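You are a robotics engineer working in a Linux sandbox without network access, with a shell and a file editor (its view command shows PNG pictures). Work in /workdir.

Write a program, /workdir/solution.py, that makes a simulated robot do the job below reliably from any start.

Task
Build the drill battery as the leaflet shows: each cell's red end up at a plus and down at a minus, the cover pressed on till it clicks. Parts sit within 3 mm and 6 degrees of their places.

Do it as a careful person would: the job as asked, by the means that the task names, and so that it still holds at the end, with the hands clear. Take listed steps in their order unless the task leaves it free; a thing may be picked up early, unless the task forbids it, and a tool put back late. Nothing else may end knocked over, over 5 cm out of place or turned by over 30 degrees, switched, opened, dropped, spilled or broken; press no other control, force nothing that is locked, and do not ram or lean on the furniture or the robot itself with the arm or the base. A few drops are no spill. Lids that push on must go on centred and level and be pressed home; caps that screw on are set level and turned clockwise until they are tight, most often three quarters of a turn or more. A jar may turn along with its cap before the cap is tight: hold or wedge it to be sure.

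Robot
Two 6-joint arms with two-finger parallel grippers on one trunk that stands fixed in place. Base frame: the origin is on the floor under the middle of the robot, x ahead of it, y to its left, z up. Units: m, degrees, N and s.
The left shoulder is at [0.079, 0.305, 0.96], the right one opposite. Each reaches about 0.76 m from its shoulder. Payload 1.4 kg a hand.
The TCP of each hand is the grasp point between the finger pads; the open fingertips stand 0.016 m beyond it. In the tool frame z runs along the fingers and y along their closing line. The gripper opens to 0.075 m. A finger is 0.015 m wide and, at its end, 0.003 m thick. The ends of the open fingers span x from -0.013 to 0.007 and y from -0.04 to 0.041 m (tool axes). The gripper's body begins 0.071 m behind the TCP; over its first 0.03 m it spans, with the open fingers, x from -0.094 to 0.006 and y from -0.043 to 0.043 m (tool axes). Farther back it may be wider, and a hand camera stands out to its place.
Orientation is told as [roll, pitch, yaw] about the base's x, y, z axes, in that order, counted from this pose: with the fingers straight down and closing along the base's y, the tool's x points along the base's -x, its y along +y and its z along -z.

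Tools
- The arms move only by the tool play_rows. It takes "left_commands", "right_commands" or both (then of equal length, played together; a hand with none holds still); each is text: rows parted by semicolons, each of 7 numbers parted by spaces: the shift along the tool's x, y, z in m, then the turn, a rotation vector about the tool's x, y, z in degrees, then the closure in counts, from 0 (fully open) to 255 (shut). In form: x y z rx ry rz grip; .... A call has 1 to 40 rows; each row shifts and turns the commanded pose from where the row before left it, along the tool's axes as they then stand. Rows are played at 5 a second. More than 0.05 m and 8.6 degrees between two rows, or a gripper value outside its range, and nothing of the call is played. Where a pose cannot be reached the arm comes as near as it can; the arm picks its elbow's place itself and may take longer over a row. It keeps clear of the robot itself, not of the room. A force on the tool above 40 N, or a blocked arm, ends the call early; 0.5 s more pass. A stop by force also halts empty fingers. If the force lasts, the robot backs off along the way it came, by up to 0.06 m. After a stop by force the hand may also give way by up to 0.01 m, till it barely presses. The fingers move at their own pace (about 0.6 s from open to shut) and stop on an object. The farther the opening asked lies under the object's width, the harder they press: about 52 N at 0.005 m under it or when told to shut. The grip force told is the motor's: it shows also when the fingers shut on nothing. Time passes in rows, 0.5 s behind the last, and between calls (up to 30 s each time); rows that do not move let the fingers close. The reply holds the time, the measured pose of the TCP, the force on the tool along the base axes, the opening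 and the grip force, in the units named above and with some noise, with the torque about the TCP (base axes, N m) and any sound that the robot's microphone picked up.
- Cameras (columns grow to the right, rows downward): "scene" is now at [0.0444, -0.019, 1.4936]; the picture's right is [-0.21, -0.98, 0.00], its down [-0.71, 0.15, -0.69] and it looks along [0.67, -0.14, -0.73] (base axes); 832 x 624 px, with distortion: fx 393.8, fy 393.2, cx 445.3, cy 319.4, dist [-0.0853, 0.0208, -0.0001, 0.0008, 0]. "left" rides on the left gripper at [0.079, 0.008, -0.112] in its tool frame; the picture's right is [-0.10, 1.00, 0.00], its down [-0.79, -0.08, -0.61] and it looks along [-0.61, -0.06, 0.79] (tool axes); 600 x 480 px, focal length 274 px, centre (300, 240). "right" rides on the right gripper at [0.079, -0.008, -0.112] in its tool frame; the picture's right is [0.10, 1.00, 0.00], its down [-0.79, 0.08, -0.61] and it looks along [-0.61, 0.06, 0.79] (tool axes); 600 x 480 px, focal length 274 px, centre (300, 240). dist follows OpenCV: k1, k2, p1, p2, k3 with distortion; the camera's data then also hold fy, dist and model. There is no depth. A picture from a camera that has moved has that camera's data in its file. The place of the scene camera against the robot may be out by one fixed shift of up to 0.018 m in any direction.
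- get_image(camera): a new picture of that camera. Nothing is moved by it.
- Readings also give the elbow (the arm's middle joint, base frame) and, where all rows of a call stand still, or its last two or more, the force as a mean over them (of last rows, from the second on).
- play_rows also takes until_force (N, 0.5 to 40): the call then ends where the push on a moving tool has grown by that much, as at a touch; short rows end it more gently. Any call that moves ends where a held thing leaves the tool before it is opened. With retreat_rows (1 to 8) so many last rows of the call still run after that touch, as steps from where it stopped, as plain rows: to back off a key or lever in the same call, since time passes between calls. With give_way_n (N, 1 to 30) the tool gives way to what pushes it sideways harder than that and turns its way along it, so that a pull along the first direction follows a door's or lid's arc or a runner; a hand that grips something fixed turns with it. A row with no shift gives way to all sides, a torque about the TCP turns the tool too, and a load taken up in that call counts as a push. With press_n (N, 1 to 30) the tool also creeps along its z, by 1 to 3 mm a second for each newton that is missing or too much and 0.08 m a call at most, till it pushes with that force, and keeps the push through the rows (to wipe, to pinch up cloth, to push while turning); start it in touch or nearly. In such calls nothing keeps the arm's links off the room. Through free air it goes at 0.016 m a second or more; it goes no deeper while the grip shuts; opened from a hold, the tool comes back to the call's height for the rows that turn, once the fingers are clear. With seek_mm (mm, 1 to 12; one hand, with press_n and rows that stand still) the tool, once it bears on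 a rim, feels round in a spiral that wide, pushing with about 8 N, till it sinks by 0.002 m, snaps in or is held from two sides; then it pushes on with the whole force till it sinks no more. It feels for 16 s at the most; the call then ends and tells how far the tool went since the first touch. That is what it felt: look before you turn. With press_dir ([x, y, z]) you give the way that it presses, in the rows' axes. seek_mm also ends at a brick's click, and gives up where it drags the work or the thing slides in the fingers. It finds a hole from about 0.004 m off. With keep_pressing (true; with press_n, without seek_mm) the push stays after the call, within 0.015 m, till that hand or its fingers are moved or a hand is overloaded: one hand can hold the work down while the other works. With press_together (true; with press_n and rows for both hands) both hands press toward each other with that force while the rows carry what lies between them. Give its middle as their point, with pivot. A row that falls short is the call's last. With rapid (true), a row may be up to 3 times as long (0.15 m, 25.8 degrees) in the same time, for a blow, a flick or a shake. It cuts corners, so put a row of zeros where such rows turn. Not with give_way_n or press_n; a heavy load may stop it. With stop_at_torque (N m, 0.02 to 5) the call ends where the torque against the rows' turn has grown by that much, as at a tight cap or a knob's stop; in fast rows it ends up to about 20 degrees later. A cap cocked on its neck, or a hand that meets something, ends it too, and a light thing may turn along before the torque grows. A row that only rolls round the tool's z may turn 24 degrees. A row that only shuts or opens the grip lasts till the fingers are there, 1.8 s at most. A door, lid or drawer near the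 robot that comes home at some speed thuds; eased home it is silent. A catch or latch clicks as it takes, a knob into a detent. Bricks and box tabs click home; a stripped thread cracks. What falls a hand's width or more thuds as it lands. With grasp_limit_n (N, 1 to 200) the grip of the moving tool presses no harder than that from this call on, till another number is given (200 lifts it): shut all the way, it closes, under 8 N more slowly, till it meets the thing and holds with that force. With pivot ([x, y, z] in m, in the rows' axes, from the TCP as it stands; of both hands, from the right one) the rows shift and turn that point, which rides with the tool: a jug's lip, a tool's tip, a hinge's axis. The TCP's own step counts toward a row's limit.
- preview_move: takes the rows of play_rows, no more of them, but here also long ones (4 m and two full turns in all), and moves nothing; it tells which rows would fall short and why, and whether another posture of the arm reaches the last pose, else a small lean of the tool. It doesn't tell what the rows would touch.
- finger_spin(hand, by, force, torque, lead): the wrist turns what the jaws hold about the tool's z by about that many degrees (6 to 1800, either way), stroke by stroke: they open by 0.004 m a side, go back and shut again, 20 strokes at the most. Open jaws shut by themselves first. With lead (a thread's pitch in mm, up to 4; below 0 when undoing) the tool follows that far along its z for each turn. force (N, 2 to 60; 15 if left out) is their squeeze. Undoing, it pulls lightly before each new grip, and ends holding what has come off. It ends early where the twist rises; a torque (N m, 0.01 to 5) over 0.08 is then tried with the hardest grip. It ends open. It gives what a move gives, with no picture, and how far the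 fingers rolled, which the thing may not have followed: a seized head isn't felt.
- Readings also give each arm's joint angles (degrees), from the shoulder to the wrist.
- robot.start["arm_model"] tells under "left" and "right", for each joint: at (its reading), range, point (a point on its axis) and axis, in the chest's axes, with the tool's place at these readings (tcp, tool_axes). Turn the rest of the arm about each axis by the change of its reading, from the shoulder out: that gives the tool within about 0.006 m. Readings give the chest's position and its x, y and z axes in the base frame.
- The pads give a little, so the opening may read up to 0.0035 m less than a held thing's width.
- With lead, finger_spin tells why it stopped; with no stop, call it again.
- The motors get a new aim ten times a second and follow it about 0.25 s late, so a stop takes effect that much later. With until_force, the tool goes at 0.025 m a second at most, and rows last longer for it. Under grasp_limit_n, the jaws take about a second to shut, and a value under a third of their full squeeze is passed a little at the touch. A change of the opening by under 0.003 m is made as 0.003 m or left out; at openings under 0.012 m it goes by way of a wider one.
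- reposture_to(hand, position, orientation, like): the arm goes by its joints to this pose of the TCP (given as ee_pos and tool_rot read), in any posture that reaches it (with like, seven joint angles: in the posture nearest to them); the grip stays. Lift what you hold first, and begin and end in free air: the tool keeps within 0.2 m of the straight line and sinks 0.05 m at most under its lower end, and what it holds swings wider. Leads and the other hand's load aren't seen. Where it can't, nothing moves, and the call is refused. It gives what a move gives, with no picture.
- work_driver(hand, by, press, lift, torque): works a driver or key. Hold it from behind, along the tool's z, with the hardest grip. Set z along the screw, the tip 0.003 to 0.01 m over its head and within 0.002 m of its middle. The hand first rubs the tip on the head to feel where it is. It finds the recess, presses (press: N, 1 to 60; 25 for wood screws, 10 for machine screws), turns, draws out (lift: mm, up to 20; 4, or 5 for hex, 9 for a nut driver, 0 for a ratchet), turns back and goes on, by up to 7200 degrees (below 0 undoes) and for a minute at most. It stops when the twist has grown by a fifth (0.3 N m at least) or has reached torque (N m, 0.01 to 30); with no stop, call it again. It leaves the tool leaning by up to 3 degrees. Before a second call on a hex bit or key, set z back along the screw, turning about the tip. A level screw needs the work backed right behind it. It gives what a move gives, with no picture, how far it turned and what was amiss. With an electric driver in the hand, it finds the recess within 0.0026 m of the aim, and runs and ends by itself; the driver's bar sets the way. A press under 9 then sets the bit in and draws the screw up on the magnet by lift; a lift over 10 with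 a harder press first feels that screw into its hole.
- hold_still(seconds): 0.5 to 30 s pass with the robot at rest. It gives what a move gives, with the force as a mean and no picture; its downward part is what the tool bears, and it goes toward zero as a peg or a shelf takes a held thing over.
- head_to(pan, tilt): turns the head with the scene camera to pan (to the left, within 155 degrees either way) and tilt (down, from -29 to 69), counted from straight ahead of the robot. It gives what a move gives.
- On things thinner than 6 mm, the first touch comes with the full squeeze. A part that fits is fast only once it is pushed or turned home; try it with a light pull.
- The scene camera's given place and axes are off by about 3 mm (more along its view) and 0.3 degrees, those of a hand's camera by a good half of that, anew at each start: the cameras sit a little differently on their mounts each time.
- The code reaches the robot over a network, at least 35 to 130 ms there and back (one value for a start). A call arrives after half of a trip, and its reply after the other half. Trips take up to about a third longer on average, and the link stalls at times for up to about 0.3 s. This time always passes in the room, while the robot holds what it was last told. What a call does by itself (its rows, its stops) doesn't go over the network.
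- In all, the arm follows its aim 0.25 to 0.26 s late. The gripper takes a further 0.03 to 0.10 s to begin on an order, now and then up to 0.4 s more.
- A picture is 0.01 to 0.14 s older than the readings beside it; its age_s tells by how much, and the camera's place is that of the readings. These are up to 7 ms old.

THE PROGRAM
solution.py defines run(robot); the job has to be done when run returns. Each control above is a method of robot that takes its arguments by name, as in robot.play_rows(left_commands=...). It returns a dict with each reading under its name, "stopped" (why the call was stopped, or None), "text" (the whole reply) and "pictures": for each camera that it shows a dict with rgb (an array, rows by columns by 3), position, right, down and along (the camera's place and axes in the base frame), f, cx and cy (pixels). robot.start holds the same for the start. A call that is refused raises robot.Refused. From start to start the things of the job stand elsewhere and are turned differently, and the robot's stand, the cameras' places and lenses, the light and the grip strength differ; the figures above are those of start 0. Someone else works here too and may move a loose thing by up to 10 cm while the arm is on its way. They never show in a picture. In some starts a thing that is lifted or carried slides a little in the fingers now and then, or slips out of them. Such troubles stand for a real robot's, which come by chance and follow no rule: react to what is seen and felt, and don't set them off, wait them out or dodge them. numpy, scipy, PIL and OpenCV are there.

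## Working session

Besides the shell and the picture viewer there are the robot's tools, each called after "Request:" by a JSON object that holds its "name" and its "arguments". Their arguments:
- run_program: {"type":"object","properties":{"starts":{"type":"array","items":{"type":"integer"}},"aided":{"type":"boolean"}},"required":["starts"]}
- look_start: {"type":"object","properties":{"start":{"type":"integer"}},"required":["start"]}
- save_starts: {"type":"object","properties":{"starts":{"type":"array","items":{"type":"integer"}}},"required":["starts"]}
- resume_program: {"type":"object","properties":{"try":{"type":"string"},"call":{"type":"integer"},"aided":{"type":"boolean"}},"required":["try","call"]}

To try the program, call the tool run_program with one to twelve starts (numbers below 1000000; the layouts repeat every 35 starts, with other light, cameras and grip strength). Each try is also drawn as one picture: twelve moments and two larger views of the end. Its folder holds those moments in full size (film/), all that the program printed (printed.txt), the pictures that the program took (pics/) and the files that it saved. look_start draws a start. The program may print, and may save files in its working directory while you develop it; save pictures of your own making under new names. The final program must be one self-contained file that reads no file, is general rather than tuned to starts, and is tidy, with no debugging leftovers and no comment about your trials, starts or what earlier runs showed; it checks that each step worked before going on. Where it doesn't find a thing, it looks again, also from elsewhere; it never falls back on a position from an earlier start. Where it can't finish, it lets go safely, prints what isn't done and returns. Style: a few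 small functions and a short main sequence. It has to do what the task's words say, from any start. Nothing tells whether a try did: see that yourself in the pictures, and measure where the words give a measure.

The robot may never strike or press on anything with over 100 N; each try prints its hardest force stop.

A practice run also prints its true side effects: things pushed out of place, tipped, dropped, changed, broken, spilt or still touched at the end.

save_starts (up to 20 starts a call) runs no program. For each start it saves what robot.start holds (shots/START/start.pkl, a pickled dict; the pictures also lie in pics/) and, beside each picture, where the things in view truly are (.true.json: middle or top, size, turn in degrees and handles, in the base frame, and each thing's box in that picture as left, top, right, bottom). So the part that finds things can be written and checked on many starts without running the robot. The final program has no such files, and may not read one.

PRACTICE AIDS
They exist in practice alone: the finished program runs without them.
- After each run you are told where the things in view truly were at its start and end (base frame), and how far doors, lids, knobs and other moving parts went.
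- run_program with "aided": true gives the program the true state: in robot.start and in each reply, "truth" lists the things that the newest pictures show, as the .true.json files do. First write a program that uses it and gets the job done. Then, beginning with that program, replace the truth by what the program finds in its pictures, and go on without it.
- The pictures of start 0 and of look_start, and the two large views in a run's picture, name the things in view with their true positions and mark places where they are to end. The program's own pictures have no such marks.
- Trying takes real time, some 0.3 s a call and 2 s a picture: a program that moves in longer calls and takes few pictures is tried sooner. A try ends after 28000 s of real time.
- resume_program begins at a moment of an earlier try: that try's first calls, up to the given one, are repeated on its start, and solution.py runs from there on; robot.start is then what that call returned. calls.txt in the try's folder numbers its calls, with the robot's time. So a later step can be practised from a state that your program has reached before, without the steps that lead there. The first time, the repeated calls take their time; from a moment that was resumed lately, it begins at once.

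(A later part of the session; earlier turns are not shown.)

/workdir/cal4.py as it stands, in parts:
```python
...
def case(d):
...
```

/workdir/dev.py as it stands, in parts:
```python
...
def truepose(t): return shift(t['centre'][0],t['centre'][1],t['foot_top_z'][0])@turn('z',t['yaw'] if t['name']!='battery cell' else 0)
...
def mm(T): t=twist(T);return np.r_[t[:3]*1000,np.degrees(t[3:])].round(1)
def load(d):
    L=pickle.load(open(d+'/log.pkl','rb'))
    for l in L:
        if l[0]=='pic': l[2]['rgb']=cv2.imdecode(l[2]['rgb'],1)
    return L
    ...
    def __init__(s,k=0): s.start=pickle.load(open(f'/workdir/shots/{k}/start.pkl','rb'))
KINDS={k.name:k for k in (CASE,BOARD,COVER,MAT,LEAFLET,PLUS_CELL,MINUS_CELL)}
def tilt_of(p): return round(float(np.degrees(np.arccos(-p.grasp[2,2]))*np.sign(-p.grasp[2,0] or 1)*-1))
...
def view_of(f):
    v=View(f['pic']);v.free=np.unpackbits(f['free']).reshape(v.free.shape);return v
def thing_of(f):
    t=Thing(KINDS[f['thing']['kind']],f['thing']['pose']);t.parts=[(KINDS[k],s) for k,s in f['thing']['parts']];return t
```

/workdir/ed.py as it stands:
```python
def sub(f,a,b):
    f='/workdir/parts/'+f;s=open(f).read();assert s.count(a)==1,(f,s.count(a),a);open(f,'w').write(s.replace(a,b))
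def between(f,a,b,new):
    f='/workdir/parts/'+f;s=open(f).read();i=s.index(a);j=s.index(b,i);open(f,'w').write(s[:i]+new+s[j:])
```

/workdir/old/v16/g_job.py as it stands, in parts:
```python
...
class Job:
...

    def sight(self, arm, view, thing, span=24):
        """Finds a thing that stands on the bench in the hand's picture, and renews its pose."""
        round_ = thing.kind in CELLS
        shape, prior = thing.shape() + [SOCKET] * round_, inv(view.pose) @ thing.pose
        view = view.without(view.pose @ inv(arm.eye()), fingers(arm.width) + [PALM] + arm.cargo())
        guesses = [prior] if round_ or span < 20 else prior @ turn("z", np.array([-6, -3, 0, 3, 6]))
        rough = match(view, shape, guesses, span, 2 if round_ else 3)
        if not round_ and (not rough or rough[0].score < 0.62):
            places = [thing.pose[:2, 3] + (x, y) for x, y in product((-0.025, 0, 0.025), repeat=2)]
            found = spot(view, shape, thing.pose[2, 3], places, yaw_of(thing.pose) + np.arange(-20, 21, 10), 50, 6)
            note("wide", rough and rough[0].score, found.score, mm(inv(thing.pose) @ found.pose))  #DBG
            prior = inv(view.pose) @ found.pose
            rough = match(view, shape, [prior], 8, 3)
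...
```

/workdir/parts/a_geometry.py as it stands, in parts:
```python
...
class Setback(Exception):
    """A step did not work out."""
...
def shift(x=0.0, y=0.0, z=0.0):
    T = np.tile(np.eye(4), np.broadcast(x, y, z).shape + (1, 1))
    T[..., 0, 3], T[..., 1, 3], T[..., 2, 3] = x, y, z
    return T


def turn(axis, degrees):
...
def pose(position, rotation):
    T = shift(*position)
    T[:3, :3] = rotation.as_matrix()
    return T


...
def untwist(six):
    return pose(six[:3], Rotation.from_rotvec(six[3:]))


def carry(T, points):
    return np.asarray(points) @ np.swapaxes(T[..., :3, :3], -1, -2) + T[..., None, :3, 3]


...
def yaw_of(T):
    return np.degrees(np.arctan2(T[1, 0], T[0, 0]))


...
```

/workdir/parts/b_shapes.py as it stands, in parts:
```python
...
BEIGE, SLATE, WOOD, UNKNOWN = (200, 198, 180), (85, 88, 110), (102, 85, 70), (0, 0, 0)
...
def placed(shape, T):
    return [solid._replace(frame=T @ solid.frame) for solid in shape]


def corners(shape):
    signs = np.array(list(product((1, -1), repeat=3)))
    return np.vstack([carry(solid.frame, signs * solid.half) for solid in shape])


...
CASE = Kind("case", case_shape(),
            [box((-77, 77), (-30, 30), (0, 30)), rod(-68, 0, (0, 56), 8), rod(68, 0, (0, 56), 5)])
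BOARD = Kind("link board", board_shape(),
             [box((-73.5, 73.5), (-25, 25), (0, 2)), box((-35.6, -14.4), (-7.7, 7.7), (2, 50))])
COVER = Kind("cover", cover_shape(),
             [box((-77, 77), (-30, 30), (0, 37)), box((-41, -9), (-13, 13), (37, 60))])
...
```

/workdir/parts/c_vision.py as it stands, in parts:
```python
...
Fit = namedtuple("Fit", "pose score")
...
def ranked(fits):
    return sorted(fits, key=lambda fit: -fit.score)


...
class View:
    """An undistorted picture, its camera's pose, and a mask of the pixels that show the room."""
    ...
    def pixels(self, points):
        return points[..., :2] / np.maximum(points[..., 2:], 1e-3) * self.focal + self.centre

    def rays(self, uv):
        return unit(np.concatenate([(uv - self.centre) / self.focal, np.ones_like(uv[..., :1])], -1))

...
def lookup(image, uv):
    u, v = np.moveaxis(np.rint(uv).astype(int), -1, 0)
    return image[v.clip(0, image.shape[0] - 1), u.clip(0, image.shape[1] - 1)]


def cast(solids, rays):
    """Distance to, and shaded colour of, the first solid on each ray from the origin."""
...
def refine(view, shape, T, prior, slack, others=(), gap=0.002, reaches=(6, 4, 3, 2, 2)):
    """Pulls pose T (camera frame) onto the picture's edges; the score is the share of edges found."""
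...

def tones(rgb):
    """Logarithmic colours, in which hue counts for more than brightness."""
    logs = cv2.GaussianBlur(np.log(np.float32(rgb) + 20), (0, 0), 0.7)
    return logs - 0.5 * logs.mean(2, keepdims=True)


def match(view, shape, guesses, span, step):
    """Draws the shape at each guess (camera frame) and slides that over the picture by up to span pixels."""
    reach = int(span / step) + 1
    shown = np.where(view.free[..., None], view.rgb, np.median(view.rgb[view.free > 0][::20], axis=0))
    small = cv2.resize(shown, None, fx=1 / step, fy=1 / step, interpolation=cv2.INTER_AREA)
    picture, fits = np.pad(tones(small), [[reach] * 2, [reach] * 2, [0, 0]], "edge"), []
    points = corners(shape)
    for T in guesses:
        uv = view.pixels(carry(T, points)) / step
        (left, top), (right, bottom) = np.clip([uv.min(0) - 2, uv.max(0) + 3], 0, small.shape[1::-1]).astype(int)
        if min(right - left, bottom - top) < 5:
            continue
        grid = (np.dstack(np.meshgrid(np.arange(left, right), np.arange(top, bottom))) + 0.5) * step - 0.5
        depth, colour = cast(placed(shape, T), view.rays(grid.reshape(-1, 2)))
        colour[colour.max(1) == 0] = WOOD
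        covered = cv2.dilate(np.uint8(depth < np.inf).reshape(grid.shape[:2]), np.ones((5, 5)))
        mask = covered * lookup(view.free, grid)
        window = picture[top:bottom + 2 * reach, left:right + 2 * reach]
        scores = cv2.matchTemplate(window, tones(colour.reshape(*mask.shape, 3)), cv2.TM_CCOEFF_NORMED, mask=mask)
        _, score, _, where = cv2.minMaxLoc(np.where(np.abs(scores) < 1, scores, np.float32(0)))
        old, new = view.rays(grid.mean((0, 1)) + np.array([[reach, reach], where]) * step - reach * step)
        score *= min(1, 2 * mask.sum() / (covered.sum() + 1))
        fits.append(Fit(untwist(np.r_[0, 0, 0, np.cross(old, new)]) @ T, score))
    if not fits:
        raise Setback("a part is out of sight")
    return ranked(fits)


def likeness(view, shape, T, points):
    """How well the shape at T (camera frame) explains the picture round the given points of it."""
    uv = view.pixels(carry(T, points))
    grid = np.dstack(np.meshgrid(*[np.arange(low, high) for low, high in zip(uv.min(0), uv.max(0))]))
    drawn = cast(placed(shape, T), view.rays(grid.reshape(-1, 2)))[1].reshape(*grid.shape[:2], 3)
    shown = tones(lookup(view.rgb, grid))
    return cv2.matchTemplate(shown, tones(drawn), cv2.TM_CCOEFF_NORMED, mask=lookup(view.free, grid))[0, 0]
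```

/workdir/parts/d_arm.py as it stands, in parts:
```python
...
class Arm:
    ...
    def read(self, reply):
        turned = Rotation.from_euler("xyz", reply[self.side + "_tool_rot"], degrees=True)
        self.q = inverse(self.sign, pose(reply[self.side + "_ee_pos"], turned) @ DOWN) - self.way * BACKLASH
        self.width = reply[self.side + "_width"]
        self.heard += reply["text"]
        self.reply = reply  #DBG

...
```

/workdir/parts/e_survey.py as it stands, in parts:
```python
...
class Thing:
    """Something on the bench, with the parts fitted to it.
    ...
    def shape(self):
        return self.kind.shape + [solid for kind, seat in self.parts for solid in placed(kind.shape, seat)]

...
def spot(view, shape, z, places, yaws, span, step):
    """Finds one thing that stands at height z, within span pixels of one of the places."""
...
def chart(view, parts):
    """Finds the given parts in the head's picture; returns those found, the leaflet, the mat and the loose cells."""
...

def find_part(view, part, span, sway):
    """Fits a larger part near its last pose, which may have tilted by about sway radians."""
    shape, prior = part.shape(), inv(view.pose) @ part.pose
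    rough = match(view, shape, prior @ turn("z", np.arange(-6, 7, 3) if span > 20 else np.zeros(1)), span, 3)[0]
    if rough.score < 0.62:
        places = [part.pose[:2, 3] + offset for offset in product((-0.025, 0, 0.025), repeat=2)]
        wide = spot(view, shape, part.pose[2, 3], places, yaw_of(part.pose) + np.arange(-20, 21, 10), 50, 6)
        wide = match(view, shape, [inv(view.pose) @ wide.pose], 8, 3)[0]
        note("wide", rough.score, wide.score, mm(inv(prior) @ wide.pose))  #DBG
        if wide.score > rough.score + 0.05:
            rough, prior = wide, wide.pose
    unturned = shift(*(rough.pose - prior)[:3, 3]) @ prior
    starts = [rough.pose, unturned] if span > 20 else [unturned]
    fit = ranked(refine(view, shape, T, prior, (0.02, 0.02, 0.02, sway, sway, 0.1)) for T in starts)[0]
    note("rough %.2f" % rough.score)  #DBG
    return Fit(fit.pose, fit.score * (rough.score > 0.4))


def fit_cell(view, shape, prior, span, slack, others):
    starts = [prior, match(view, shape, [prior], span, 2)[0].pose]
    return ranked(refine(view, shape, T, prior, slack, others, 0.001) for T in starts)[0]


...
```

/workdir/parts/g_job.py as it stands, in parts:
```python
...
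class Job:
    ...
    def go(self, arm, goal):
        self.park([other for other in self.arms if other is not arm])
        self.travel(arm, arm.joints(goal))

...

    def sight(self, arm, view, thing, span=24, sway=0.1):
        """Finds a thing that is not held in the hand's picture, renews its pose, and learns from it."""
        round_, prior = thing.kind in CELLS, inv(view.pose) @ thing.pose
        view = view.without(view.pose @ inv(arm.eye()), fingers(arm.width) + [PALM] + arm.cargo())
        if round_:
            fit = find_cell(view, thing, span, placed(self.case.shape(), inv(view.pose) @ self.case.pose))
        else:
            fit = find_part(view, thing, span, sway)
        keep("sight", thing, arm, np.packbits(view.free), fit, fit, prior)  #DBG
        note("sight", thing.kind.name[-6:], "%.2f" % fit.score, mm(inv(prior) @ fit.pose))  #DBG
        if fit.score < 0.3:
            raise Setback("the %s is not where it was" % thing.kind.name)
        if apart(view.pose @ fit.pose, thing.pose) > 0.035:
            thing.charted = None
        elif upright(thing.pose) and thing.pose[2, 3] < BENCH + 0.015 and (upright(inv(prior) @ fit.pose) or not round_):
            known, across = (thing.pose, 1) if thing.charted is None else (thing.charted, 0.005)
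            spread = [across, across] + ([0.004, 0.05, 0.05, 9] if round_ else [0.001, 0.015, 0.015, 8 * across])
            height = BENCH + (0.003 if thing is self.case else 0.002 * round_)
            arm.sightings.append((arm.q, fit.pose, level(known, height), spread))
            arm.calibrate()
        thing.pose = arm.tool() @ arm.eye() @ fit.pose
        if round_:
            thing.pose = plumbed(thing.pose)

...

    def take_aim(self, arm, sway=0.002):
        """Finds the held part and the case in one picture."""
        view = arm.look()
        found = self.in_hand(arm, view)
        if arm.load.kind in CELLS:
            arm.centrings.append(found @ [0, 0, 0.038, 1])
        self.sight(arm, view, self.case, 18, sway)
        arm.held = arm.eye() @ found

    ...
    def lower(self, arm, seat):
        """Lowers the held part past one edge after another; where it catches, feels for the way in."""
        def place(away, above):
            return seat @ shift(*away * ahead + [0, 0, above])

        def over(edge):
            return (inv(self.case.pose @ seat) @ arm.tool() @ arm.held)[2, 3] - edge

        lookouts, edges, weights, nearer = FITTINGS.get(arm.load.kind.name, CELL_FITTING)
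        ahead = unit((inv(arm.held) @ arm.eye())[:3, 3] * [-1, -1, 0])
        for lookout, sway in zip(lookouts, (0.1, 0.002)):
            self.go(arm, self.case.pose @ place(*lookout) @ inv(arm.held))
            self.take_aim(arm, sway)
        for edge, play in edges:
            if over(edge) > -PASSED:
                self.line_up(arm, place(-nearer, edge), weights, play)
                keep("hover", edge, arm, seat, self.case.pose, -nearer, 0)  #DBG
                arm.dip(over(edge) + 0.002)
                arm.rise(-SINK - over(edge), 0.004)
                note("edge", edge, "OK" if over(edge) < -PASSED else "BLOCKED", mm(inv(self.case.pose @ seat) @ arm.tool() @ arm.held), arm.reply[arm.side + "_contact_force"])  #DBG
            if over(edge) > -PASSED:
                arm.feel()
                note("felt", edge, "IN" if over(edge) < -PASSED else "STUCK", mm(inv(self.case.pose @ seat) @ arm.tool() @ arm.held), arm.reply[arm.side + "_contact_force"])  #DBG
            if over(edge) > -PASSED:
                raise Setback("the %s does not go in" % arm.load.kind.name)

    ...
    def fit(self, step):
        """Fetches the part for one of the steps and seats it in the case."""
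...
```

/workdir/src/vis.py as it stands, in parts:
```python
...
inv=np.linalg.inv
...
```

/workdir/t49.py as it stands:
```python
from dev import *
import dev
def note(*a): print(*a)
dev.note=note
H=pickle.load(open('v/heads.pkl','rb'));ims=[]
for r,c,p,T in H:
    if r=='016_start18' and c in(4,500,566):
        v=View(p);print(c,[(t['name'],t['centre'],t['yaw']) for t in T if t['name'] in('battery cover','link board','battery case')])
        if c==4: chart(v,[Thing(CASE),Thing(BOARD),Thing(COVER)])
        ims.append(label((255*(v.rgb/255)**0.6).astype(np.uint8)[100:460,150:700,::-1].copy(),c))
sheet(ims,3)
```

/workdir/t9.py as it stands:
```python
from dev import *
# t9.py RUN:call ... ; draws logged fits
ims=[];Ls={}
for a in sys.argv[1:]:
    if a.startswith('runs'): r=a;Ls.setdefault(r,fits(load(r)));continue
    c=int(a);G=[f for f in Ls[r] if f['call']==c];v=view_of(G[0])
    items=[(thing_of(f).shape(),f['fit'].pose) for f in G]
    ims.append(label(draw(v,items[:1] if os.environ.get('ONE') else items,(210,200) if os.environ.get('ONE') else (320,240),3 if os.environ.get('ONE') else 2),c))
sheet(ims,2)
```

View /workdir/v/a.png

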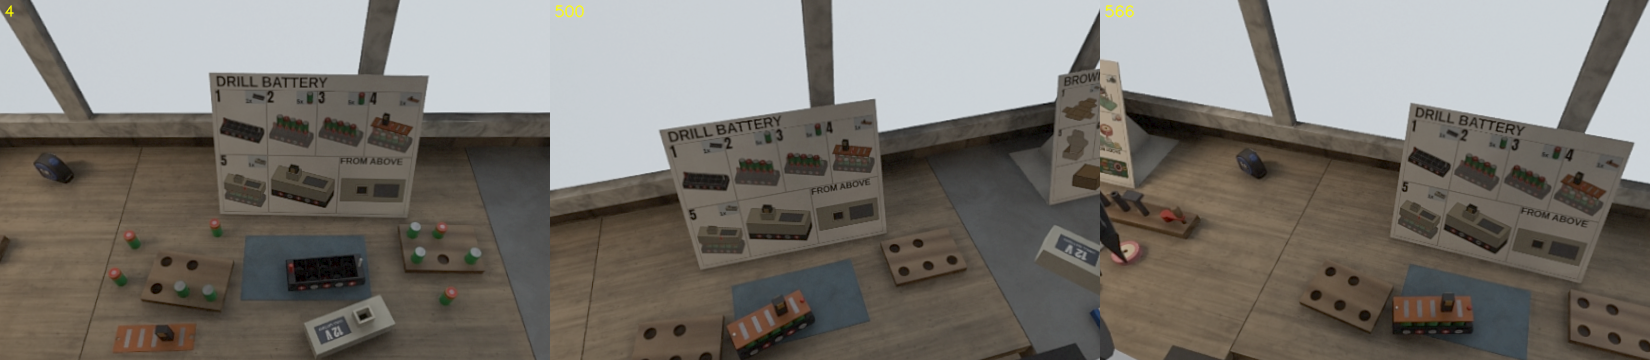

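```bash
cd /workdir && pkill -f t45.py; python - <<'E'
from ed import *
s=open('parts/c_vision.py').read();i=s.index('def tones(')
open('parts/c_vision.py','w').write(s[:i]+'''def tones(rgb):
    """Logarithmic colours, in which hue counts for more than brightness."""
    logs = cv2.GaussianBlur(np.log((np.float32(rgb) + 20) / 100), (0, 0), 0.7)
    return logs - 0.5 * logs.mean(2, keepdims=True)


def correlation(picture, free, drawing, drawn):
    """How like a drawing is to each part of a picture, where the masks free and drawn are both set."""
    def total(a, b):
        return cv2.matchTemplate(np.float32(a), np.float32(b), cv2.TM_CCORR)

    a, b, count = picture * free[..., None], drawing * drawn[..., None], total(free, drawn) + 1e-3
    sums = np.array([[total(a[..., c], drawn), total(free, b[..., c])] for c in range(3)]) / np.sqrt(count.clip(1))
    squares = np.array([total((a * a).sum(2), drawn), total(free, (b * b).sum(2))]) - (sums ** 2).sum(0)
    common = total(a, b) - sums.prod(1).sum(0)
    return common / np.sqrt(squares.clip(0.01).prod(0)) * np.minimum(1, 3 * count / (drawn.sum() + 1))


def match(view, shape, guesses, span, step):
    """Draws the shape at each guess (camera frame) and slides that over the picture by up to span pixels."""
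    reach, points, fits = int(span / step) + 1, corners(shape), []
    rgb, free = (cv2.resize(a, None, fx=1 / step, fy=1 / step, interpolation=cv2.INTER_AREA) for a in (view.rgb, view.free))
    picture, free = np.pad(tones(rgb), [[reach] * 2, [reach] * 2, [0, 0]]), np.pad(free, reach)
    for T in guesses:
        uv = view.pixels(carry(T, points)) / step
        (left, top), (right, bottom) = np.clip([uv.min(0) - 2, uv.max(0) + 3], 0, rgb.shape[1::-1]).astype(int)
        if min(right - left, bottom - top) < 5:
            continue
        grid = (np.dstack(np.meshgrid(np.arange(left, right), np.arange(top, bottom))) + 0.5) * step - 0.5
        depth, colour = cast(placed(shape, T), view.rays(grid.reshape(-1, 2)))
        colour[colour.max(1) == 0] = WOOD
        drawn = cv2.dilate(np.uint8(depth < np.inf).reshape(grid.shape[:2]), np.ones((5, 5)))
        window = np.s_[top:bottom + 2 * reach, left:right + 2 * reach]
        scores = correlation(picture[window], free[window], tones(colour.reshape(*drawn.shape, 3)), drawn)
        _, score, _, where = cv2.minMaxLoc(scores)
        old, new = view.rays(grid.mean((0, 1)) + np.array([[reach, reach], where]) * step - reach * step)
        fits.append(Fit(untwist(np.r_[0, 0, 0, np.cross(old, new)]) @ T, score))
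    if not fits:
        raise Setback("a part is out of sight")
    return ranked(fits)


def likeness(view, shape, T, points):
    """How well the shape at T (camera frame) explains the picture round the given points of it."""
    uv = view.pixels(carry(T, points))
    grid = np.dstack(np.meshgrid(*[np.arange(low, high) for low, high in zip(uv.min(0), uv.max(0))]))
    drawing = cast(placed(shape, T), view.rays(grid.reshape(-1, 2)))[1].reshape(*grid.shape[:2], 3)
    free = lookup(view.free, grid)
    return correlation(tones(lookup(view.rgb, grid)), free, tones(drawing), free)[0, 0]
''')
E
cat > t50.py <<'E'
from dev import *
import dev
N=[]
def note(*a): N.append(a)
dev.note=note
for r in sys.argv[1:]:
    F=[f for f in fits(load(r)) if f['tag']=='sight' and 'cell' not in f['thing']['kind']];S=[];t0=time.time()
    for n,f in enumerate(F):
        if n>6 and n%3 and f['fit'].score>0.45: continue
        v=view_of(f);th=thing_of(f);th.pose=v.pose@f['prior'];N.clear()
        held=abs(f['arm']['width'])<0.04 and n>4
        b=find_part(v,th,18 if held else 60,0.1)
        rough=float(N[-1][0].split()[1]);d=mm(inv(f['fit'].pose)@b.pose);S.append((rough,b.score))
        if len(N)>1 or b.score<0.45 or np.abs(d).max()>1.5: print(r[9:],f['call'],th.kind.name,len(th.parts),'old %.2f new %.2f rough %.2f'%(f['fit'].score,b.score,rough),d,np.round(N[0][1:3],2) if len(N)>1 else '')
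    print(r,len(S),np.percentile(S,[0,10,50],axis=0).T.round(2).tolist(),'%.1f s each'%((time.time()-t0)/len(S)))
E
python t49.py | head -4 & python t50.py runs/018_start3 runs/018_start17; wait
```

```text
4 [('battery case', [0.384, -0.053, 0.771], -85.0), ('link board', [0.256, 0.268, 0.765], 92.0), ('battery cover', [0.271, -0.092, 0.77], 111.0)]
chart case 0.75 [389.5 -60.4 743.    0.    0.  -84.6]
chart link board 0.87 [260.9 264.3 740.    0.    0.   92.4]
chart cover 0.7 [549.8  71.8 740.   -0.   -0.  -91.8]
start3 6 link board 0 old 0.53 new 0.53 rough 0.72 [ 0.  0.  0.  0. -0. -0.] [0.26 0.72]
start3 8 case 0 old 0.36 new 0.45 rough 0.68 [-5.9  0.6 -3.2  9.6  0.4 -0.1] 
start3 13 case 0 old 0.37 new 0.37 rough 0.75 [ 0. -0. -0. -0. -0.  0.] 
start3 15 case 0 old 0.23 new 0.68 rough 0.73 [-6.   6.1  9.  10.3  2.8 -3.8] 
start3 364 case 6 old 0.00 new 0.58 rough 0.52 [ 0.1 -0.1  0.1 -0.2 -0.1  0.1] [0.52 0.49]
start3 749 case 10 old 0.45 new 0.49 rough 0.59 [-0.2  0.2  0.9 -0.9  0.5 -0.4] [0.59 0.57]
start3 757 case 10 old 0.43 new 0.48 rough 0.56 [-0.3  0.2  1.  -1.   0.4 -0.3] [0.56 0.56]
start3 761 case 10 old 0.44 new 0.47 rough 0.60 [-0.1  0.   0.7 -0.7  0.4 -0.3] [0.6  0.58]
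start3 772 case 10 old 0.42 new 0.46 rough 0.58 [-0.1  0.   0.8 -0.9  0.4 -0.3] [0.58 0.57]
start3 774 case 10 old 0.43 new 0.47 rough 0.58 [-0.3  0.3  1.1 -1.   0.5 -0.4] [0.58 0.57]
start3 791 case 11 old 0.38 new 0.39 rough 0.85 [-0.   0.1  0.3  0.3 -0.1 -0. ] 
start3 793 case 11 old 0.00 new 0.18 rough 0.45 [-50.8   5.2  12.   10.   -0.7  -0.1] [0.3  0.45]
start3 803 case 11 old 0.39 new 0.39 rough 0.82 [-0.   0.1  0.1  0.2 -0.5 -0.1] 
start3 813 case 11 old 0.22 new 0.03 rough 0.47 [-43.7  -1.4  10.7   0.5   2.5  -0. ] [0.31 0.47]
start3 851 case 11 old 0.57 new 0.58 rough 0.53 [ 0.  0.  0.  0. -0. -0.] [0.53 0.53]
runs/018_start3 57 [[0.45, 0.58, 0.81], [0.03, 0.45, 0.57]] 0.8 s each
start17 374 case 10 old 0.38 new 0.42 rough 0.83 [-0.   0.   0.1  0.   0.2 -0. ] 
start17 376 case 10 old 0.44 new 0.45 rough 0.66 [ 0.  -0.   0.1 -0.  -0.   0. ] 
start17 382 case 10 old 0.43 new 0.42 rough 0.54 [ 0.  -0.1  0.1 -0.4 -0.5  0.1] [0.54 0.52]
start17 385 case 10 old 0.44 new 0.44 rough 0.68 [ 0.   0.   0.2 -0.   0.3 -0. ] 
runs/018_start17 41 [[0.54, 0.81, 0.86], [0.42, 0.49, 0.6]] 0.4 s each
```

```bash
cd /workdir && python - <<'E'
from ed import *
sub('c_vision.py','''    return common / np.sqrt(squares.clip(0.01).prod(0)) * np.minimum(1, 3 * count / (drawn.sum() + 1))''','''    return common * np.sqrt(count.clip(0) / (drawn.sum() + 1) / squares.clip(0.01).prod(0))''')
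E
python t49.py | head -4 & python t50.py runs/018_start3 runs/018_start17 | tail -32; wait; python t9.py runs/018_start3 13 749 791 793 811 813;  awk -F'[][ ]' '$2>=785 && $2<=835' runs/018_start3/notes.txt | grep -v -E "travel|chart|survey" | cut -c1-170 | head -60
```

```text
4 [('battery case', [0.384, -0.053, 0.771], -85.0), ('link board', [0.256, 0.268, 0.765], 92.0), ('battery cover', [0.271, -0.092, 0.77], 111.0)]
chart case 0.75 [389.5 -60.4 743.    0.    0.  -84.6]
chart link board 0.87 [260.9 264.3 740.    0.    0.   92.4]
chart cover 0.78 [ 277.9 -101.5  740.     0.     0.   111.8]
start3 6 link board 0 old 0.53 new 0.53 rough 0.70 [-0.  0.  0.  0. -0.  0.] [0.25 0.7 ]
start3 8 case 0 old 0.36 new 0.45 rough 0.68 [-5.9  0.6 -3.2  9.6  0.4 -0.1] 
start3 13 case 0 old 0.37 new 0.37 rough 0.75 [ 0. -0. -0. -0. -0.  0.] 
start3 15 case 0 old 0.23 new 0.68 rough 0.71 [-6.   6.1  9.  10.3  2.8 -3.8] 
start3 364 case 6 old 0.00 new 0.58 rough 0.51 [ 0.1 -0.1  0.1 -0.2 -0.1  0.1] [0.51 0.48]
start3 749 case 10 old 0.45 new 0.50 rough 0.53 [-0.2  0.2  0.9 -0.9  0.4 -0.4] [0.53 0.51]
start3 757 case 10 old 0.43 new 0.48 rough 0.49 [-0.3  0.2  1.  -1.   0.4 -0.3] [0.49 0.5 ]
start3 761 case 10 old 0.44 new 0.47 rough 0.55 [-0.1  0.   0.7 -0.7  0.4 -0.3] [0.55 0.53]
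start3 772 case 10 old 0.42 new 0.46 rough 0.52 [-0.1  0.   0.8 -0.9  0.4 -0.3] [0.52 0.52]
start3 774 case 10 old 0.43 new 0.47 rough 0.53 [-0.3  0.3  1.1 -1.   0.5 -0.4] [0.53 0.51]
start3 791 case 11 old 0.38 new 0.39 rough 0.51 [-0.   0.1  0.3  0.3 -0.1 -0. ] [0.51 0.5 ]
start3 793 case 11 old 0.00 new 0.00 rough 0.26 [ 1.2  4.2 16.6  0.6  0.3  0.1] [0.26 0.27]
start3 803 case 11 old 0.39 new 0.39 rough 0.48 [-0.   0.1  0.1  0.2 -0.5 -0.1] [0.48 0.48]
start3 813 case 11 old 0.22 new 0.00 rough 0.26 [-3.8  0.9 10.   0.3 -0.2 -2. ] [0.26 0.28]
start3 844 case 11 old 0.53 new 0.53 rough 0.42 [-0.  -0.   0.  -0.1  0.1  0. ] [0.42 0.42]
start3 851 case 11 old 0.57 new 0.00 rough 0.36 [ 0.  0.  0.  0. -0. -0.] [0.36 0.36]
runs/018_start3 57 [[0.26, 0.5, 0.78], [0.0, 0.43, 0.56]] 0.9 s each
start17 374 case 10 old 0.38 new 0.42 rough 0.66 [-0.   0.   0.1  0.   0.2 -0. ] 
start17 376 case 10 old 0.44 new 0.00 rough 0.40 [ 0.  -0.   0.1 -0.  -0.   0. ] [0.4  0.39]
start17 382 case 10 old 0.43 new 0.00 rough 0.35 [ 0.  -0.1  0.1 -0.4 -0.5  0.1] [0.35 0.35]
start17 385 case 10 old 0.44 new 0.44 rough 0.40 [ 0.   0.   0.2 -0.   0.3 -0. ] [0.4  0.39]
start17 436 case 11 old 0.50 new 0.51 rough 0.54 [-0.   0.1  0.2  0.5 -0.  -0. ] [0.54 0.52]
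runs/018_start17 41 [[0.35, 0.62, 0.8], [0.0, 0.49, 0.6]] 0.6 s each
[785 1603] width 0.0313
[787 1605] held cover 0.73 [ 1.6 -0.3  0.2 -0.2 -0.3 -0.1]
[789 1613] held cover 0.64 [ 0.4  0.7 -3.8  1.1 -0.3 -0. ]
[789 1613] rough 0.88
[789 1613] sight case 0.73 [ 2.8  5.1 -1.2  1.3 -0.6  0.7]
[791 1616] held cover 0.67 [ 0.   0.1 -0.   0.1 -0.   0. ]
[791 1616] rough 0.81
[791 1616] sight case 0.38 [-0.3 -0.9 -0.6  0.  -0.  -0.1]
[793 1618] held cover 0.73 [ 0.  -0.1 -0.  -0.  -0.1 -0. ]
[793 1618] wide 0.5402398109436035 0.5582490563392639 [-8.7 -1.5  0.  -0.5  0.1 -1.5]
[793 1618] rough 0.44
[793 1618] sight case 0.00 [ -1.7  -3.6 -16.8  -0.5   0.1  -0. ]
[793 1618] SETBACK the case is not where it was
[801 1648] held cover 0.63 [ 0.  -0.   0.1 -0.1  0.2  0. ]
[801 1648] rough 0.90
[801 1648] sight case 0.59 [-0.6  1.1  0.1  0.6  0.1 -0.5]
[803 1650] held cover 0.66 [0.  0.1 0.  0.1 0.  0. ]
[803 1650] rough 0.75
[803 1650] sight case 0.39 [-0.5 -1.  -0.6  0.  -0.  -0.2]
[805 1653] held cover 0.71 [ 0.  -0.1 -0.1 -0.1 -0.1 -0. ]
[805 1653] wide 0.6165410280227661 0.6016268134117126 [-0.3 -0.5  0.  -0.6 -0.1 -0.9]
[805 1653] rough 0.58
[805 1653] sight case 0.46 [-0.1 -0.1  0.2 -0.6 -0.1 -0.1]
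[805 1653] aim [-4.8 -0.2 -3.2  0.7  0.7 -0.1]
[810 1659] held cover 0.69 [ 0. -0. -0. -0.  0.  0.]
[810 1659] wide 0.6115898489952087 0.6978880167007446 [ 1.9 -0.9  0.  -0.   0.   0.6]
[810 1659] rough 0.56
[810 1659] sight case 0.47 [ 0.5 -0.3 -0.1  0.   0.   0.2]
[810 1659] aim [-0.2 -0.2  0.3  0.6 -1.   0.1]
[811 1663] dip [-0.9 -0.2 37.9  0.6 -0.9  0.1]
[812 1664] edge 0.0394 OK [-0.5 -0.3 30.5  0.5 -1.2  0.1] [1.1, 1.6, 3.8]
[813 1664] held cover 0.75 [ 0.  -0.  -0.   0.  -0.1 -0. ]
[813 1664] wide 0.5649808645248413 0.6270636320114136 [-1.5 -0.2  0.  -0.   0.   1.2]
[813 1664] rough 0.51
[813 1664] sight case 0.22 [ 3.4 -0.5 -9.9 -0.   0.   1.9]
[813 1664] SETBACK the case is not where it was
[820 1691] held cover 0.68 [ 0.  -1.5 -3.5 -0.8  0.   0. ]
[822 1694] set down [ 2.2  1.2  0.6 -0.1 -0.4 -0.1]
[824 1697] == take cover right cost 2.4 0.032 tilt 5 [ 429.3 -151.   740.1   -0.7   -0.2  -94.3] [ 536.3 -106.7  763.6    0.     0.    46.2]
[826 1699] rough 0.78
[826 1699] sight cover 0.92 [ 0.6  1.6 -0.   0.3  0.4 -0.1]
[828 1701] rough 0.79
[828 1701] sight cover 0.90 [ 0.5 -0.1 -0.2 -0.   0.2 -0.2]
[829 1702] reach [-0.5 -0.5 -0.7  0.1 -0.2 -0.2]
[829 1702] grasp [-0.5 -0.5 -0.7  0.1 -0.2 -0.2]
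[830 1703] width 0.0313
[832 1705] held cover 0.70 [ 0.4 -0.  -0.1 -0.2 -0.2 -0.2]
[834 1713] held cover 0.70 [-0.   0.1 -0.   0.   0.   0. ]
[834 1713] rough 0.91
[834 1713] sight case 0.52 [ 0.1  0.9 -0.5  0.8 -0.1 -0.6]Traceback (most recent call last):
  File "/workdir/t9.py", line 6, in <module>
    c=int(a);G=[f for f in Ls[r] if f['call']==c];v=view_of(G[0])
                                                            ~^^^
IndexError: list index out of range
```

View /workdir/v/a.png

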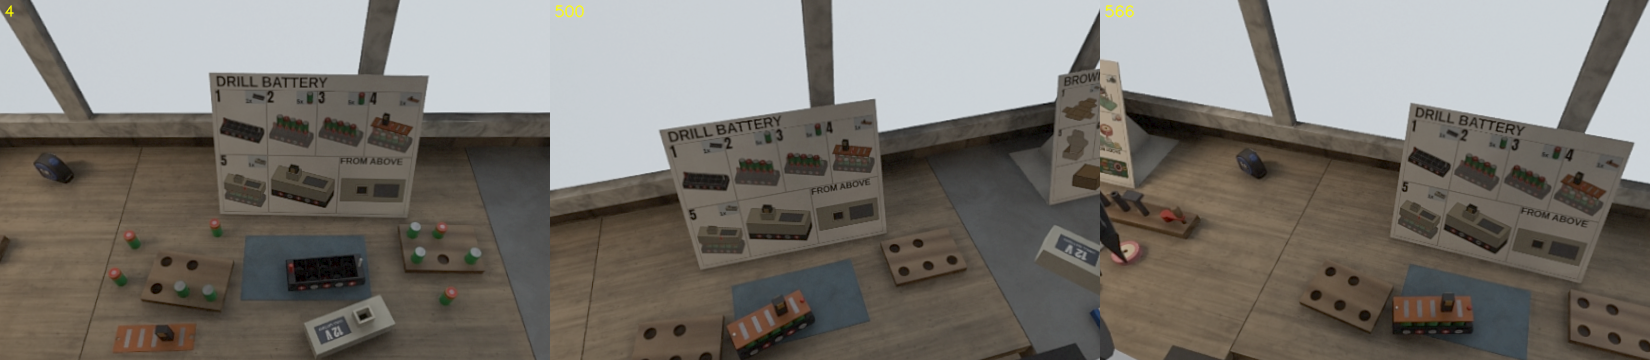

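```bash
cd /workdir && python - <<'E'
from ed import *
between('e_survey.py','def find_part(','def fit_cell(','''def fit_part(view, shape, prior, rough, sway):
    """The best fit from the prior pose or from the rough one; the part may have tilted by about sway radians."""
    starts = [prior, rough, shift(*(rough - prior)[:3, 3]) @ prior]
    return ranked(refine(view, shape, T, prior, (0.02, 0.02, 0.02, sway, sway, 0.1)) for T in starts)[0]


def track_part(view, part):
    """Fits a larger part that was seen a moment ago; most of it may be hidden."""
    shape, prior = part.shape(), inv(view.pose) @ part.pose
    return fit_part(view, shape, prior, match(view, shape, [prior], 15, 3)[0].pose, 0.002)


def find_part(view, part, span):
    """Fits a larger part within span pixels of its last pose, or else farther off."""
    shape, prior = part.shape(), inv(view.pose) @ part.pose
    rough = match(view, shape, prior @ turn("z", np.arange(-6, 7, 3)), span, 3)[0]
    if rough.score < 0.62:
        places = [part.pose[:2, 3] + offset for offset in product((-0.025, 0, 0.025), repeat=2)]
        wide = spot(view, shape, part.pose[2, 3], places, yaw_of(part.pose) + np.arange(-20, 21, 10), 50, 6)
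        wide = match(view, shape, [inv(view.pose) @ wide.pose], 8, 3)[0]
        note("wide", rough.score, wide.score, mm(inv(prior) @ wide.pose))  #DBG
        if wide.score > rough.score + 0.05:
            rough, prior = wide, wide.pose
    note("rough %.2f" % rough.score)  #DBG
    return fit_part(view, shape, prior, rough.pose, 0.1) if rough.score > 0.45 else Fit(prior, 0.0)


''')
sub('g_job.py','''    def sight(self, arm, view, thing, span=24, sway=0.1):
        """Finds a thing that is not held in the hand's picture, renews its pose, and learns from it."""''','''    def sight(self, arm, view, thing, span=24):
        """Finds a thing that is not held in the hand's picture, renews its pose, and learns from it.

        It is looked for within span pixels; with no span, a larger part is taken to be where it just was.
        """''')
sub('g_job.py','''            fit = find_part(view, thing, span, sway)
''','''            fit = find_part(view, thing, span) if span else track_part(view, thing)
''')
sub('g_job.py','def take_aim(self, arm, sway=0.002):','def take_aim(self, arm, span=0):')
sub('g_job.py','self.sight(arm, view, self.case, 18, sway)','self.sight(arm, view, self.case, span)')
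sub('g_job.py','''        for lookout, sway in zip(lookouts, (0.1, 0.002)):
            self.go(arm, self.case.pose @ place(*lookout) @ inv(arm.held))
            self.take_aim(arm, sway)''','''        for lookout, span in zip(lookouts, (24, 0)):
            self.go(arm, self.case.pose @ place(*lookout) @ inv(arm.held))
            self.take_aim(arm, span)''')
E
cat > t50.py <<'E'
from dev import *
import dev
for r in sys.argv[1:]:
    F=[f for f in fits(load(r)) if f['tag']=='sight' and f['thing']['kind']=='case' and len(f['thing']['parts'])>=10 and f['arm']['width']<0.034];S=[];t0=time.time()
    for n,f in enumerate(F):
        v=view_of(f);th=thing_of(f);th.pose=v.pose@f['prior']
        b=track_part(v,th);d=mm(inv(f['fit'].pose)@b.pose);S.append(b.score)
        if b.score<0.4 or np.abs(d).max()>1.5: print(r[9:],f['call'],th.kind.name,len(th.parts),'old %.2f new %.2f'%(f['fit'].score,b.score),d,mm(inv(f['prior'])@b.pose))
    print(r,len(S),np.percentile(S,[0,10,50],axis=0).T.round(2).tolist(),'%.1f s each'%((time.time()-t0)/len(S)))
E
python t50.py runs/018_start3 runs/018_start17 runs/016_start{0,1,4} > v/o1.txt & python t50.py runs/016_start{6,7,9,11,13,18}; wait; cat v/o1.txt
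```

```text
start6 329 case 11 old 0.44 new 0.39 [-0.1  1.6  0.3  2.  -0.   0.4] [ 2.4 -1.9 -0.1 -0.   0.   0.8]
start6 331 case 11 old 0.46 new 0.40 [ 0.  -0.3 -1.5 -1.8  0.1  0. ] [-0.1  0.9 -1.5  0.1 -0.  -0.1]
runs/016_start6 13 [0.39, 0.41, 0.57] 1.2 s each
runs/016_start7 29 [0.5, 0.51, 0.54] 1.1 s each
runs/016_start9 128 [0.43, 0.53, 0.55] 1.4 s each
start11 574 case 11 old 0.38 new 0.38 [ 0.  -0.  -0.1  0.1 -0.1  0.1] [-0.5  0.3  0.   0.   0.1  0.1]
start11 577 case 11 old 0.37 new 0.47 [-0.   0.4 -0.6  1.9  0.2 -0.1] [ 0.4 -0.8  0.3 -0.  -0.  -0. ]
start11 582 case 11 old 0.42 new 0.40 [-0.   0.9 -1.3  3.8  0.  -0.2] [-0.3  1.  -0.3  0.  -0.  -0.1]
start11 590 case 11 old 0.37 new 0.29 [ 0.2 -1.3  2.8 -5.8  0.2  0.7] [ 0.   0.7 -0.2  0.   0.   0.7]
runs/016_start11 44 [0.29, 0.44, 0.48] 1.7 s each
runs/016_start13 11 [0.54, 0.54, 0.58] 1.5 s each
start18 496 case 11 old 0.26 new 0.37 [-0.2  0.7 -0.1  4.4 -0.   0.1] [-0.6 -4.5 -0.1  0.   0.   0.4]
start18 502 case 11 old 0.37 new 0.35 [ 0.2 -0.1 -0.2 -0.1 -0.9  0.2] [-0.6 -3.5 -0.6  0.   0.   1.1]
start18 504 case 11 old 0.38 new 0.36 [-0.3  0.2  0.2  0.3  1.4 -0.4] [ 0.4  0.8 -0.6 -0.  -0.  -0. ]
start18 507 case 11 old 0.37 new 0.38 [ 0.  -0.  -0.1  0.1 -0.1  0. ] [-0.3 -0.6  0.6 -0.   0.  -0.1]
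start18 510 case 11 old 0.37 new 0.37 [ 0.  -0.   0.  -0.1 -0.2  0. ] [-0.2  0.9 -0.7  0.   0.   0.1]
start18 513 case 11 old 0.36 new 0.36 [ 0.  -0.1  0.1 -0.2 -0.1  0. ] [ 0.  -0.8  0.5  0.   0.   0. ]
start18 515 case 11 old 0.39 new 0.40 [-0.   0.  -0.1  0.1  0.2 -0.1] [ 0.   0.3 -0.5 -0.  -0.  -0.1]
start18 518 case 11 old 0.37 new 0.37 [ 0.  -0.  -0.  -0.1 -0.2  0.1] [0.9 0.1 0.2 0.  0.  0.2]
start18 522 case 11 old 0.39 new 0.39 [-0.   0.1 -0.1  0.1  0.2 -0.1] [-0.4  0.4 -0.4 -0.  -0.  -0.1]
start18 525 case 11 old 0.38 new 0.38 [ 0.  -0.  -0.  -0.1 -0.2  0.1] [-0.5 -1.   0.7  0.   0.   0. ]
start18 528 case 11 old 0.37 new 0.38 [-0.   0.   0.1 -0.1  0.1 -0. ] [-0.2 -0.7  0.2  0.  -0.  -0.2]
start18 531 case 11 old 0.39 new 0.38 [ 0.   0.  -0.3  0.2 -0.   0. ] [ 0.3  0.5 -0.2 -0.   0.   0. ]
start18 535 case 11 old 0.38 new 0.39 [-0.  -0.   0.2 -0.2  0.  -0. ] [-1.4 -0.2 -0.2  0.   0.  -0.2]
start18 538 case 11 old 0.38 new 0.38 [ 0.  -0.   0.1 -0.1 -0.  -0. ] [1.1 0.7 0.1 0.  0.  0.3]
start18 542 case 11 old 0.38 new 0.38 [-0.  -0.   0.  -0.   0.1 -0. ] [ 0.7 -0.1 -0.2 -0.  -0.   0. ]
start18 545 case 11 old 0.39 new 0.39 [-0.   0.  -0.   0.1  0.1 -0. ] [-0.5  0.4 -0.6 -0.   0.  -0.1]
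start18 548 case 11 old 0.38 new 0.38 [ 0.1 -0.  -0.2  0.1 -0.3  0.1] [-0.1 -0.2  0.5 -0.   0.   0. ]
start18 554 case 11 old 0.37 new 0.37 [-0.   0.   0.1 -0.1  0.1 -0. ] [ 0.4  0.2  0.2  0.  -0.   0. ]
start18 557 case 11 old 0.37 new 0.38 [ 0.  -0.1  0.  -0.2 -0.2  0.1] [-0.7 -0.6  0.1  0.   0.  -0.2]
start18 560 case 11 old 0.35 new 0.35 [-0.   0.  -0.1  0.1  0.  -0. ] [ 0.1  0.  -0.2 -0.  -0.   0.1]
start18 562 case 11 old 0.37 new 0.37 [-0.   0.1 -0.   0.1  0.2 -0.1] [ 0.1 -0.2  0.3 -0.  -0.  -0.1]
runs/016_start18 43 [0.35, 0.37, 0.52] 1.1 s each
start3 791 case 11 old 0.38 new 0.38 [-0. -0. -0.  0. -0.  0.] [-0.3 -0.9 -0.6  0.  -0.  -0.1]
start3 793 case 11 old 0.00 new 0.60 [ 1.2  4.2 16.5  0.5 -0.1  0.1] [-0.5  0.7 -0.3  0.   0.   0. ]
start3 803 case 11 old 0.39 new 0.39 [-0.  0. -0.  0.  0. -0.] [-0.5 -1.  -0.6  0.  -0.  -0.2]
start3 813 case 11 old 0.22 new 0.52 [-3.8  0.9 10.   0.  -0.  -2. ] [-0.4  0.3  0.1  0.  -0.  -0.1]
runs/018_start3 26 [0.38, 0.44, 0.48] 1.1 s each
start17 374 case 10 old 0.38 new 0.40 [ 0.3  0.1 -0.7  0.4 -0.4  0. ] [-1.4 -4.4 -2.  -0.1  0.  -0.4]
runs/018_start17 19 [0.4, 0.44, 0.5] 1.3 s each
runs/016_start0 13 [0.54, 0.56, 0.56] 1.6 s each
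runs/016_start1 13 [0.47, 0.49, 0.6] 1.5 s each
runs/016_start4 17 [0.45, 0.47, 0.59] 1.6 s each
```

```bash
cd /workdir && python - <<'E'
from ed import *
sub('e_survey.py','''    starts = [prior, rough, shift(*(rough - prior)[:3, 3]) @ prior]
''','''    offset = (rough - prior)[:3, 3]
    starts = [prior, rough, shift(*offset) @ prior] if norm(offset) > 0.002 else [rough]
''')
sub('g_job.py','if fit.score < 0.3:','if fit.score < (0.3 if span else 0.2):')
E
sed -i 's/KINDS={k.name:k for k in (CASE,/KINDS={k.name:k for k in (BLOCK,CASE,/' dev.py
cat > worlds.py <<'E'
from dev import *
from multiprocessing import Pool
H=pickle.load(open('v/heads.pkl','rb'));seen=set();G=[]
for h in H:
    if h[0].startswith(('008','009','016_start10')) and h[0] not in seen: seen.add(h[0]);G.append(h)
def one(h):
    r,c,p,T=h;v=View(p);t0=time.time();parts=[Thing(CASE),Thing(BOARD),Thing(COVER)]
    things=chart(v,parts);tr={t['name']:t for t in T}
    print(r,len(things),[mm(inv(truepose(tr[n]))@t.pose)[[0,1,5]].round().tolist() if t.pose is not None else None for t,n in zip(parts,('battery case','link board','battery cover'))],'%.0fs'%(time.time()-t0),flush=True)
    return int(r.split('start')[1]),[(t.kind.name,t.pose) for t in things]
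with Pool(2) as P: pickle.dump(dict(sorted(P.map(one,G),key=lambda x:x[0])),open('v/worlds.pkl','wb'))
E
python worlds.py; python t18.py 0 1 2 3 4 5 6 7 8 > v/o1.txt & python t18.py 9 10 11 13 14 15 17 18 19 > v/o2.txt; wait; cat v/o1.txt v/o2.txt
```

```text
008_start0 17 [[6.0, -8.0, 1.0], [11.0, -4.0, -1.0], [1.0, -9.0, 1.0]] 5s
008_start3 17 [[0.0, -11.0, -1.0], [6.0, -8.0, -0.0], [-5.0, 9.0, 0.0]] 6s
008_start4 17 [[14.0, 4.0, 1.0], [-5.0, -10.0, -1.0], [4.0, 14.0, 1.0]] 6s
008_start1 17 [[-6.0, 2.0, 1.0], [9.0, 4.0, -0.0], [1.0, 2.0, 1.0]] 7s
008_start5 17 [[-4.0, 7.0, -1.0], [4.0, -7.0, 1.0], [-3.0, 4.0, 1.0]] 7s
008_start2 17 [[-12.0, 6.0, 1.0], [3.0, -13.0, 0.0], [-5.0, -12.0, 1.0]] 7s
008_start9 17 [[-9.0, -0.0, -0.0], [-6.0, 3.0, 1.0], [8.0, -3.0, -0.0]] 7s
008_start6 17 [[9.0, -1.0, -0.0], [-12.0, 7.0, 0.0], [-5.0, 3.0, -1.0]] 7s
009_start11 17 [[-2.0, 4.0, -0.0], [0.0, 1.0, -1.0], [-8.0, -1.0, 1.0]] 6s
008_start7 17 [[2.0, 2.0, -1.0], [0.0, -2.0, -1.0], [3.0, -0.0, 1.0]] 6s
009_start13 17 [[-10.0, 3.0, -0.0], [12.0, -3.0, 1.0], [7.0, -4.0, 0.0]] 6s
008_start8 17 [[6.0, -1.0, -2.0], [2.0, -2.0, 0.0], [6.0, -4.0, 1.0]] 8s
009_start14 17 [[6.0, 10.0, -1.0], [13.0, 4.0, -1.0], [14.0, 9.0, -1.0]] 8s
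009_start18 17 [[8.0, 5.0, 0.0], [-4.0, -5.0, 0.0], [-9.0, -2.0, 1.0]] 6s
009_start19 17 [[4.0, 2.0, 0.0], [6.0, 3.0, -1.0], [-3.0, -2.0, -0.0]] 6s
009_start15 17 [[7.0, 2.0, 0.0], [-4.0, -5.0, -2.0], [-4.0, -6.0, -1.0]] 8s
016_start10 17 [[-3.0, -11.0, 1.0], [11.0, -5.0, 2.0], [15.0, -0.0, 1.0]] 7s
009_start17 17 [[1.0, -6.0, -1.0], [8.0, 3.0, -1.0], [-4.0, -1.0, -0.0]] 7s
0: (3s) | r0.8/20/76  r0.6/20/73  r0.7/25/73  r1.0/30/73  r1.0/30/77  l3.3/50/61  r2.0/35/97  l2.0/40/62  l1.8/35/58  l2.3/45/83  l2.0/50/58  r0.5/20/76  5s
1: r1.2/15/78  -> [467.   2.]  (4s) | r0.5/10/72  r0.4/15/71  r0.5/20/70  r0.6/25/70  r0.8/25/64  l1.4/25/60  l1.4/20/62  l1.4/20/66  l1.4/20/70  l2.5/40/99  l0.6/20/63  r0.7/20/71  7s
2: l1.3/25/70  -> [479. -40.]  (3s) | r0.6/15/71  r0.6/15/68  r0.6/15/65  l0.6/20/64  l0.8/15/65  r1.8/40/107  r1.5/20/69  l1.7/25/59  l1.5/20/59  l1.7/30/88  r0.6/15/67  r0.5/20/78  6s
3: r1.5/35/92  -> [ 547. -120.]  (2s) | r0.4/15/74  r0.4/15/67  r0.4/20/66  r0.5/25/65  r0.9/30/66  l2.5/50/57  r2.4/45/108  l1.1/40/86  -> [509. -33.]  r1.7/30/80  l0.5/20/62  -> [510.  21.]  r1.7/30/70  l2.7/55/104  -> [509. -33.]  r1.9/30/58  r0.9/20/60  r2.3/-5/66  12s
4: r0.8/10/80  -> [501. -58.]  (4s) | r0.3/15/79  r0.4/15/69  r0.5/20/68  r0.6/25/67  r1.0/30/59  l1.4/25/61  l1.7/30/68  l1.8/35/69  r1.8/30/82  l3.2/50/78  l1.2/35/62  r0.7/20/70  6s
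5: (8s) | l0.3/10/78  l0.4/15/77  l0.4/15/67  l0.4/20/66  r0.8/5/82  r1.1/25/105  r1.2/20/99  r1.2/20/103  r1.2/20/105  l2.5/45/99  l1.4/5/64  r0.5/10/80  12s
6: r1.3/25/70  -> [470.  -7.]  (4s) | l0.3/15/72  l0.5/20/69  l0.5/20/60  l0.7/30/68  r1.0/20/62  r1.1/25/79  r1.3/20/72  r1.3/20/77  r1.4/25/86  l1.7/30/73  l0.7/20/67  r0.6/25/75  7s
7: l0.9/10/84  -> [443.   3.]  (4s) | r0.3/10/73  l0.4/15/80  l0.4/15/72  l0.5/20/72  l0.8/20/65  r1.3/25/83  r1.4/15/81  r1.4/15/73  r1.4/20/74  l3.3/50/107  l0.6/15/73  r0.6/15/73  7s
8: r0.8/10/76  -> [463. -59.]  (5s) | l0.4/20/70  l0.6/25/65  r0.7/15/65  r0.7/10/65  r0.9/10/68  r1.1/25/92  r1.2/20/86  l1.5/20/58  r1.5/25/97  l1.8/35/68  r0.6/15/71  r0.5/15/72  8s
9: r0.9/15/78  -> [487.  -3.]  (5s) | r0.3/15/70  l0.5/15/63  l0.5/20/62  l0.6/25/61  l0.9/30/66  l1.5/30/88  r1.4/20/77  r1.4/20/68  r1.6/20/57  r1.7/25/57  l0.7/20/61  r0.8/25/69  8s
10: l1.0/15/67  -> [515.  42.]  (3s) | l0.4/20/65  l0.7/25/64  l0.8/25/58  l1.0/30/61  r1.2/30/58  r1.5/35/62  r1.6/30/59  l1.8/35/93  r1.4/25/63  r3.0/35/88  l0.6/20/64  l0.7/25/74  5s
11: r0.9/20/66  -> [542.  13.]  (1s) | r1.2/40/63  l1.1/35/61  l1.0/30/56  l0.8/30/66  l0.9/20/60  l1.9/40/58  r2.0/35/54  r1.8/35/66  r1.8/30/66  r2.3/45/98  l3.3/55/51  r3.7/58/51  3s
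13: l1.6/30/60  -> [473.  93.]  (3s) | l0.5/15/69  l0.5/15/75  l0.5/10/75  l0.5/15/87  l1.1/30/105  r1.4/30/67  r1.8/35/70  l1.7/25/93  r1.8/35/59  l2.4/45/127  l0.5/15/68  l0.6/20/76  7s
14: (7s) | l0.6/25/62  r0.5/15/77  r0.5/10/78  r0.5/10/86  r0.7/10/93  r1.2/25/87  r1.2/20/90  l1.6/20/56  r1.3/20/104  l2.9/50/101  r0.6/10/69  r1.0/10/70  11s
15: (11s) | l0.5/15/79  l0.5/10/80  l0.4/10/89  l0.5/15/103  r0.8/20/67  r1.2/15/64  r1.4/20/69  r1.5/20/66  r1.5/20/62  l1.5/15/107  l1.2/-10/86  l1.5/5/74  15s
17: l1.8/40/62  -> [536. 101.]  (2s) | l0.3/15/75  l0.4/15/64  l0.5/20/62  l0.6/25/61  l1.7/45/78  r2.0/40/54  r2.5/45/53  l1.9/35/91  r2.4/45/55  r6.6/60/114  -> [500.  14.]  l1.7/30/63  l1.4/-5/65  l1.3/35/72  6s
18: r1.1/10/86  -> [372.  37.]  (7s) | l0.5/15/87  r0.4/15/86  r0.4/15/82  l0.4/10/101  l0.7/5/102  r1.1/10/78  r1.4/15/78  l1.4/15/96  r1.5/15/66  l1.4/15/109  l0.8/0/73  r0.6/10/76  11s
19: r1.0/15/84  -> [490. -51.]  (4s) | r0.3/15/80  r0.4/15/70  r0.5/20/69  l0.9/30/60  r1.0/30/60  r2.0/35/76  r1.7/30/101  l2.3/45/91  l1.8/35/66  l1.9/50/75  -> [ 448. -190.]  r1.5/20/57  l1.0/30/59  r0.7/20/74  9s
```

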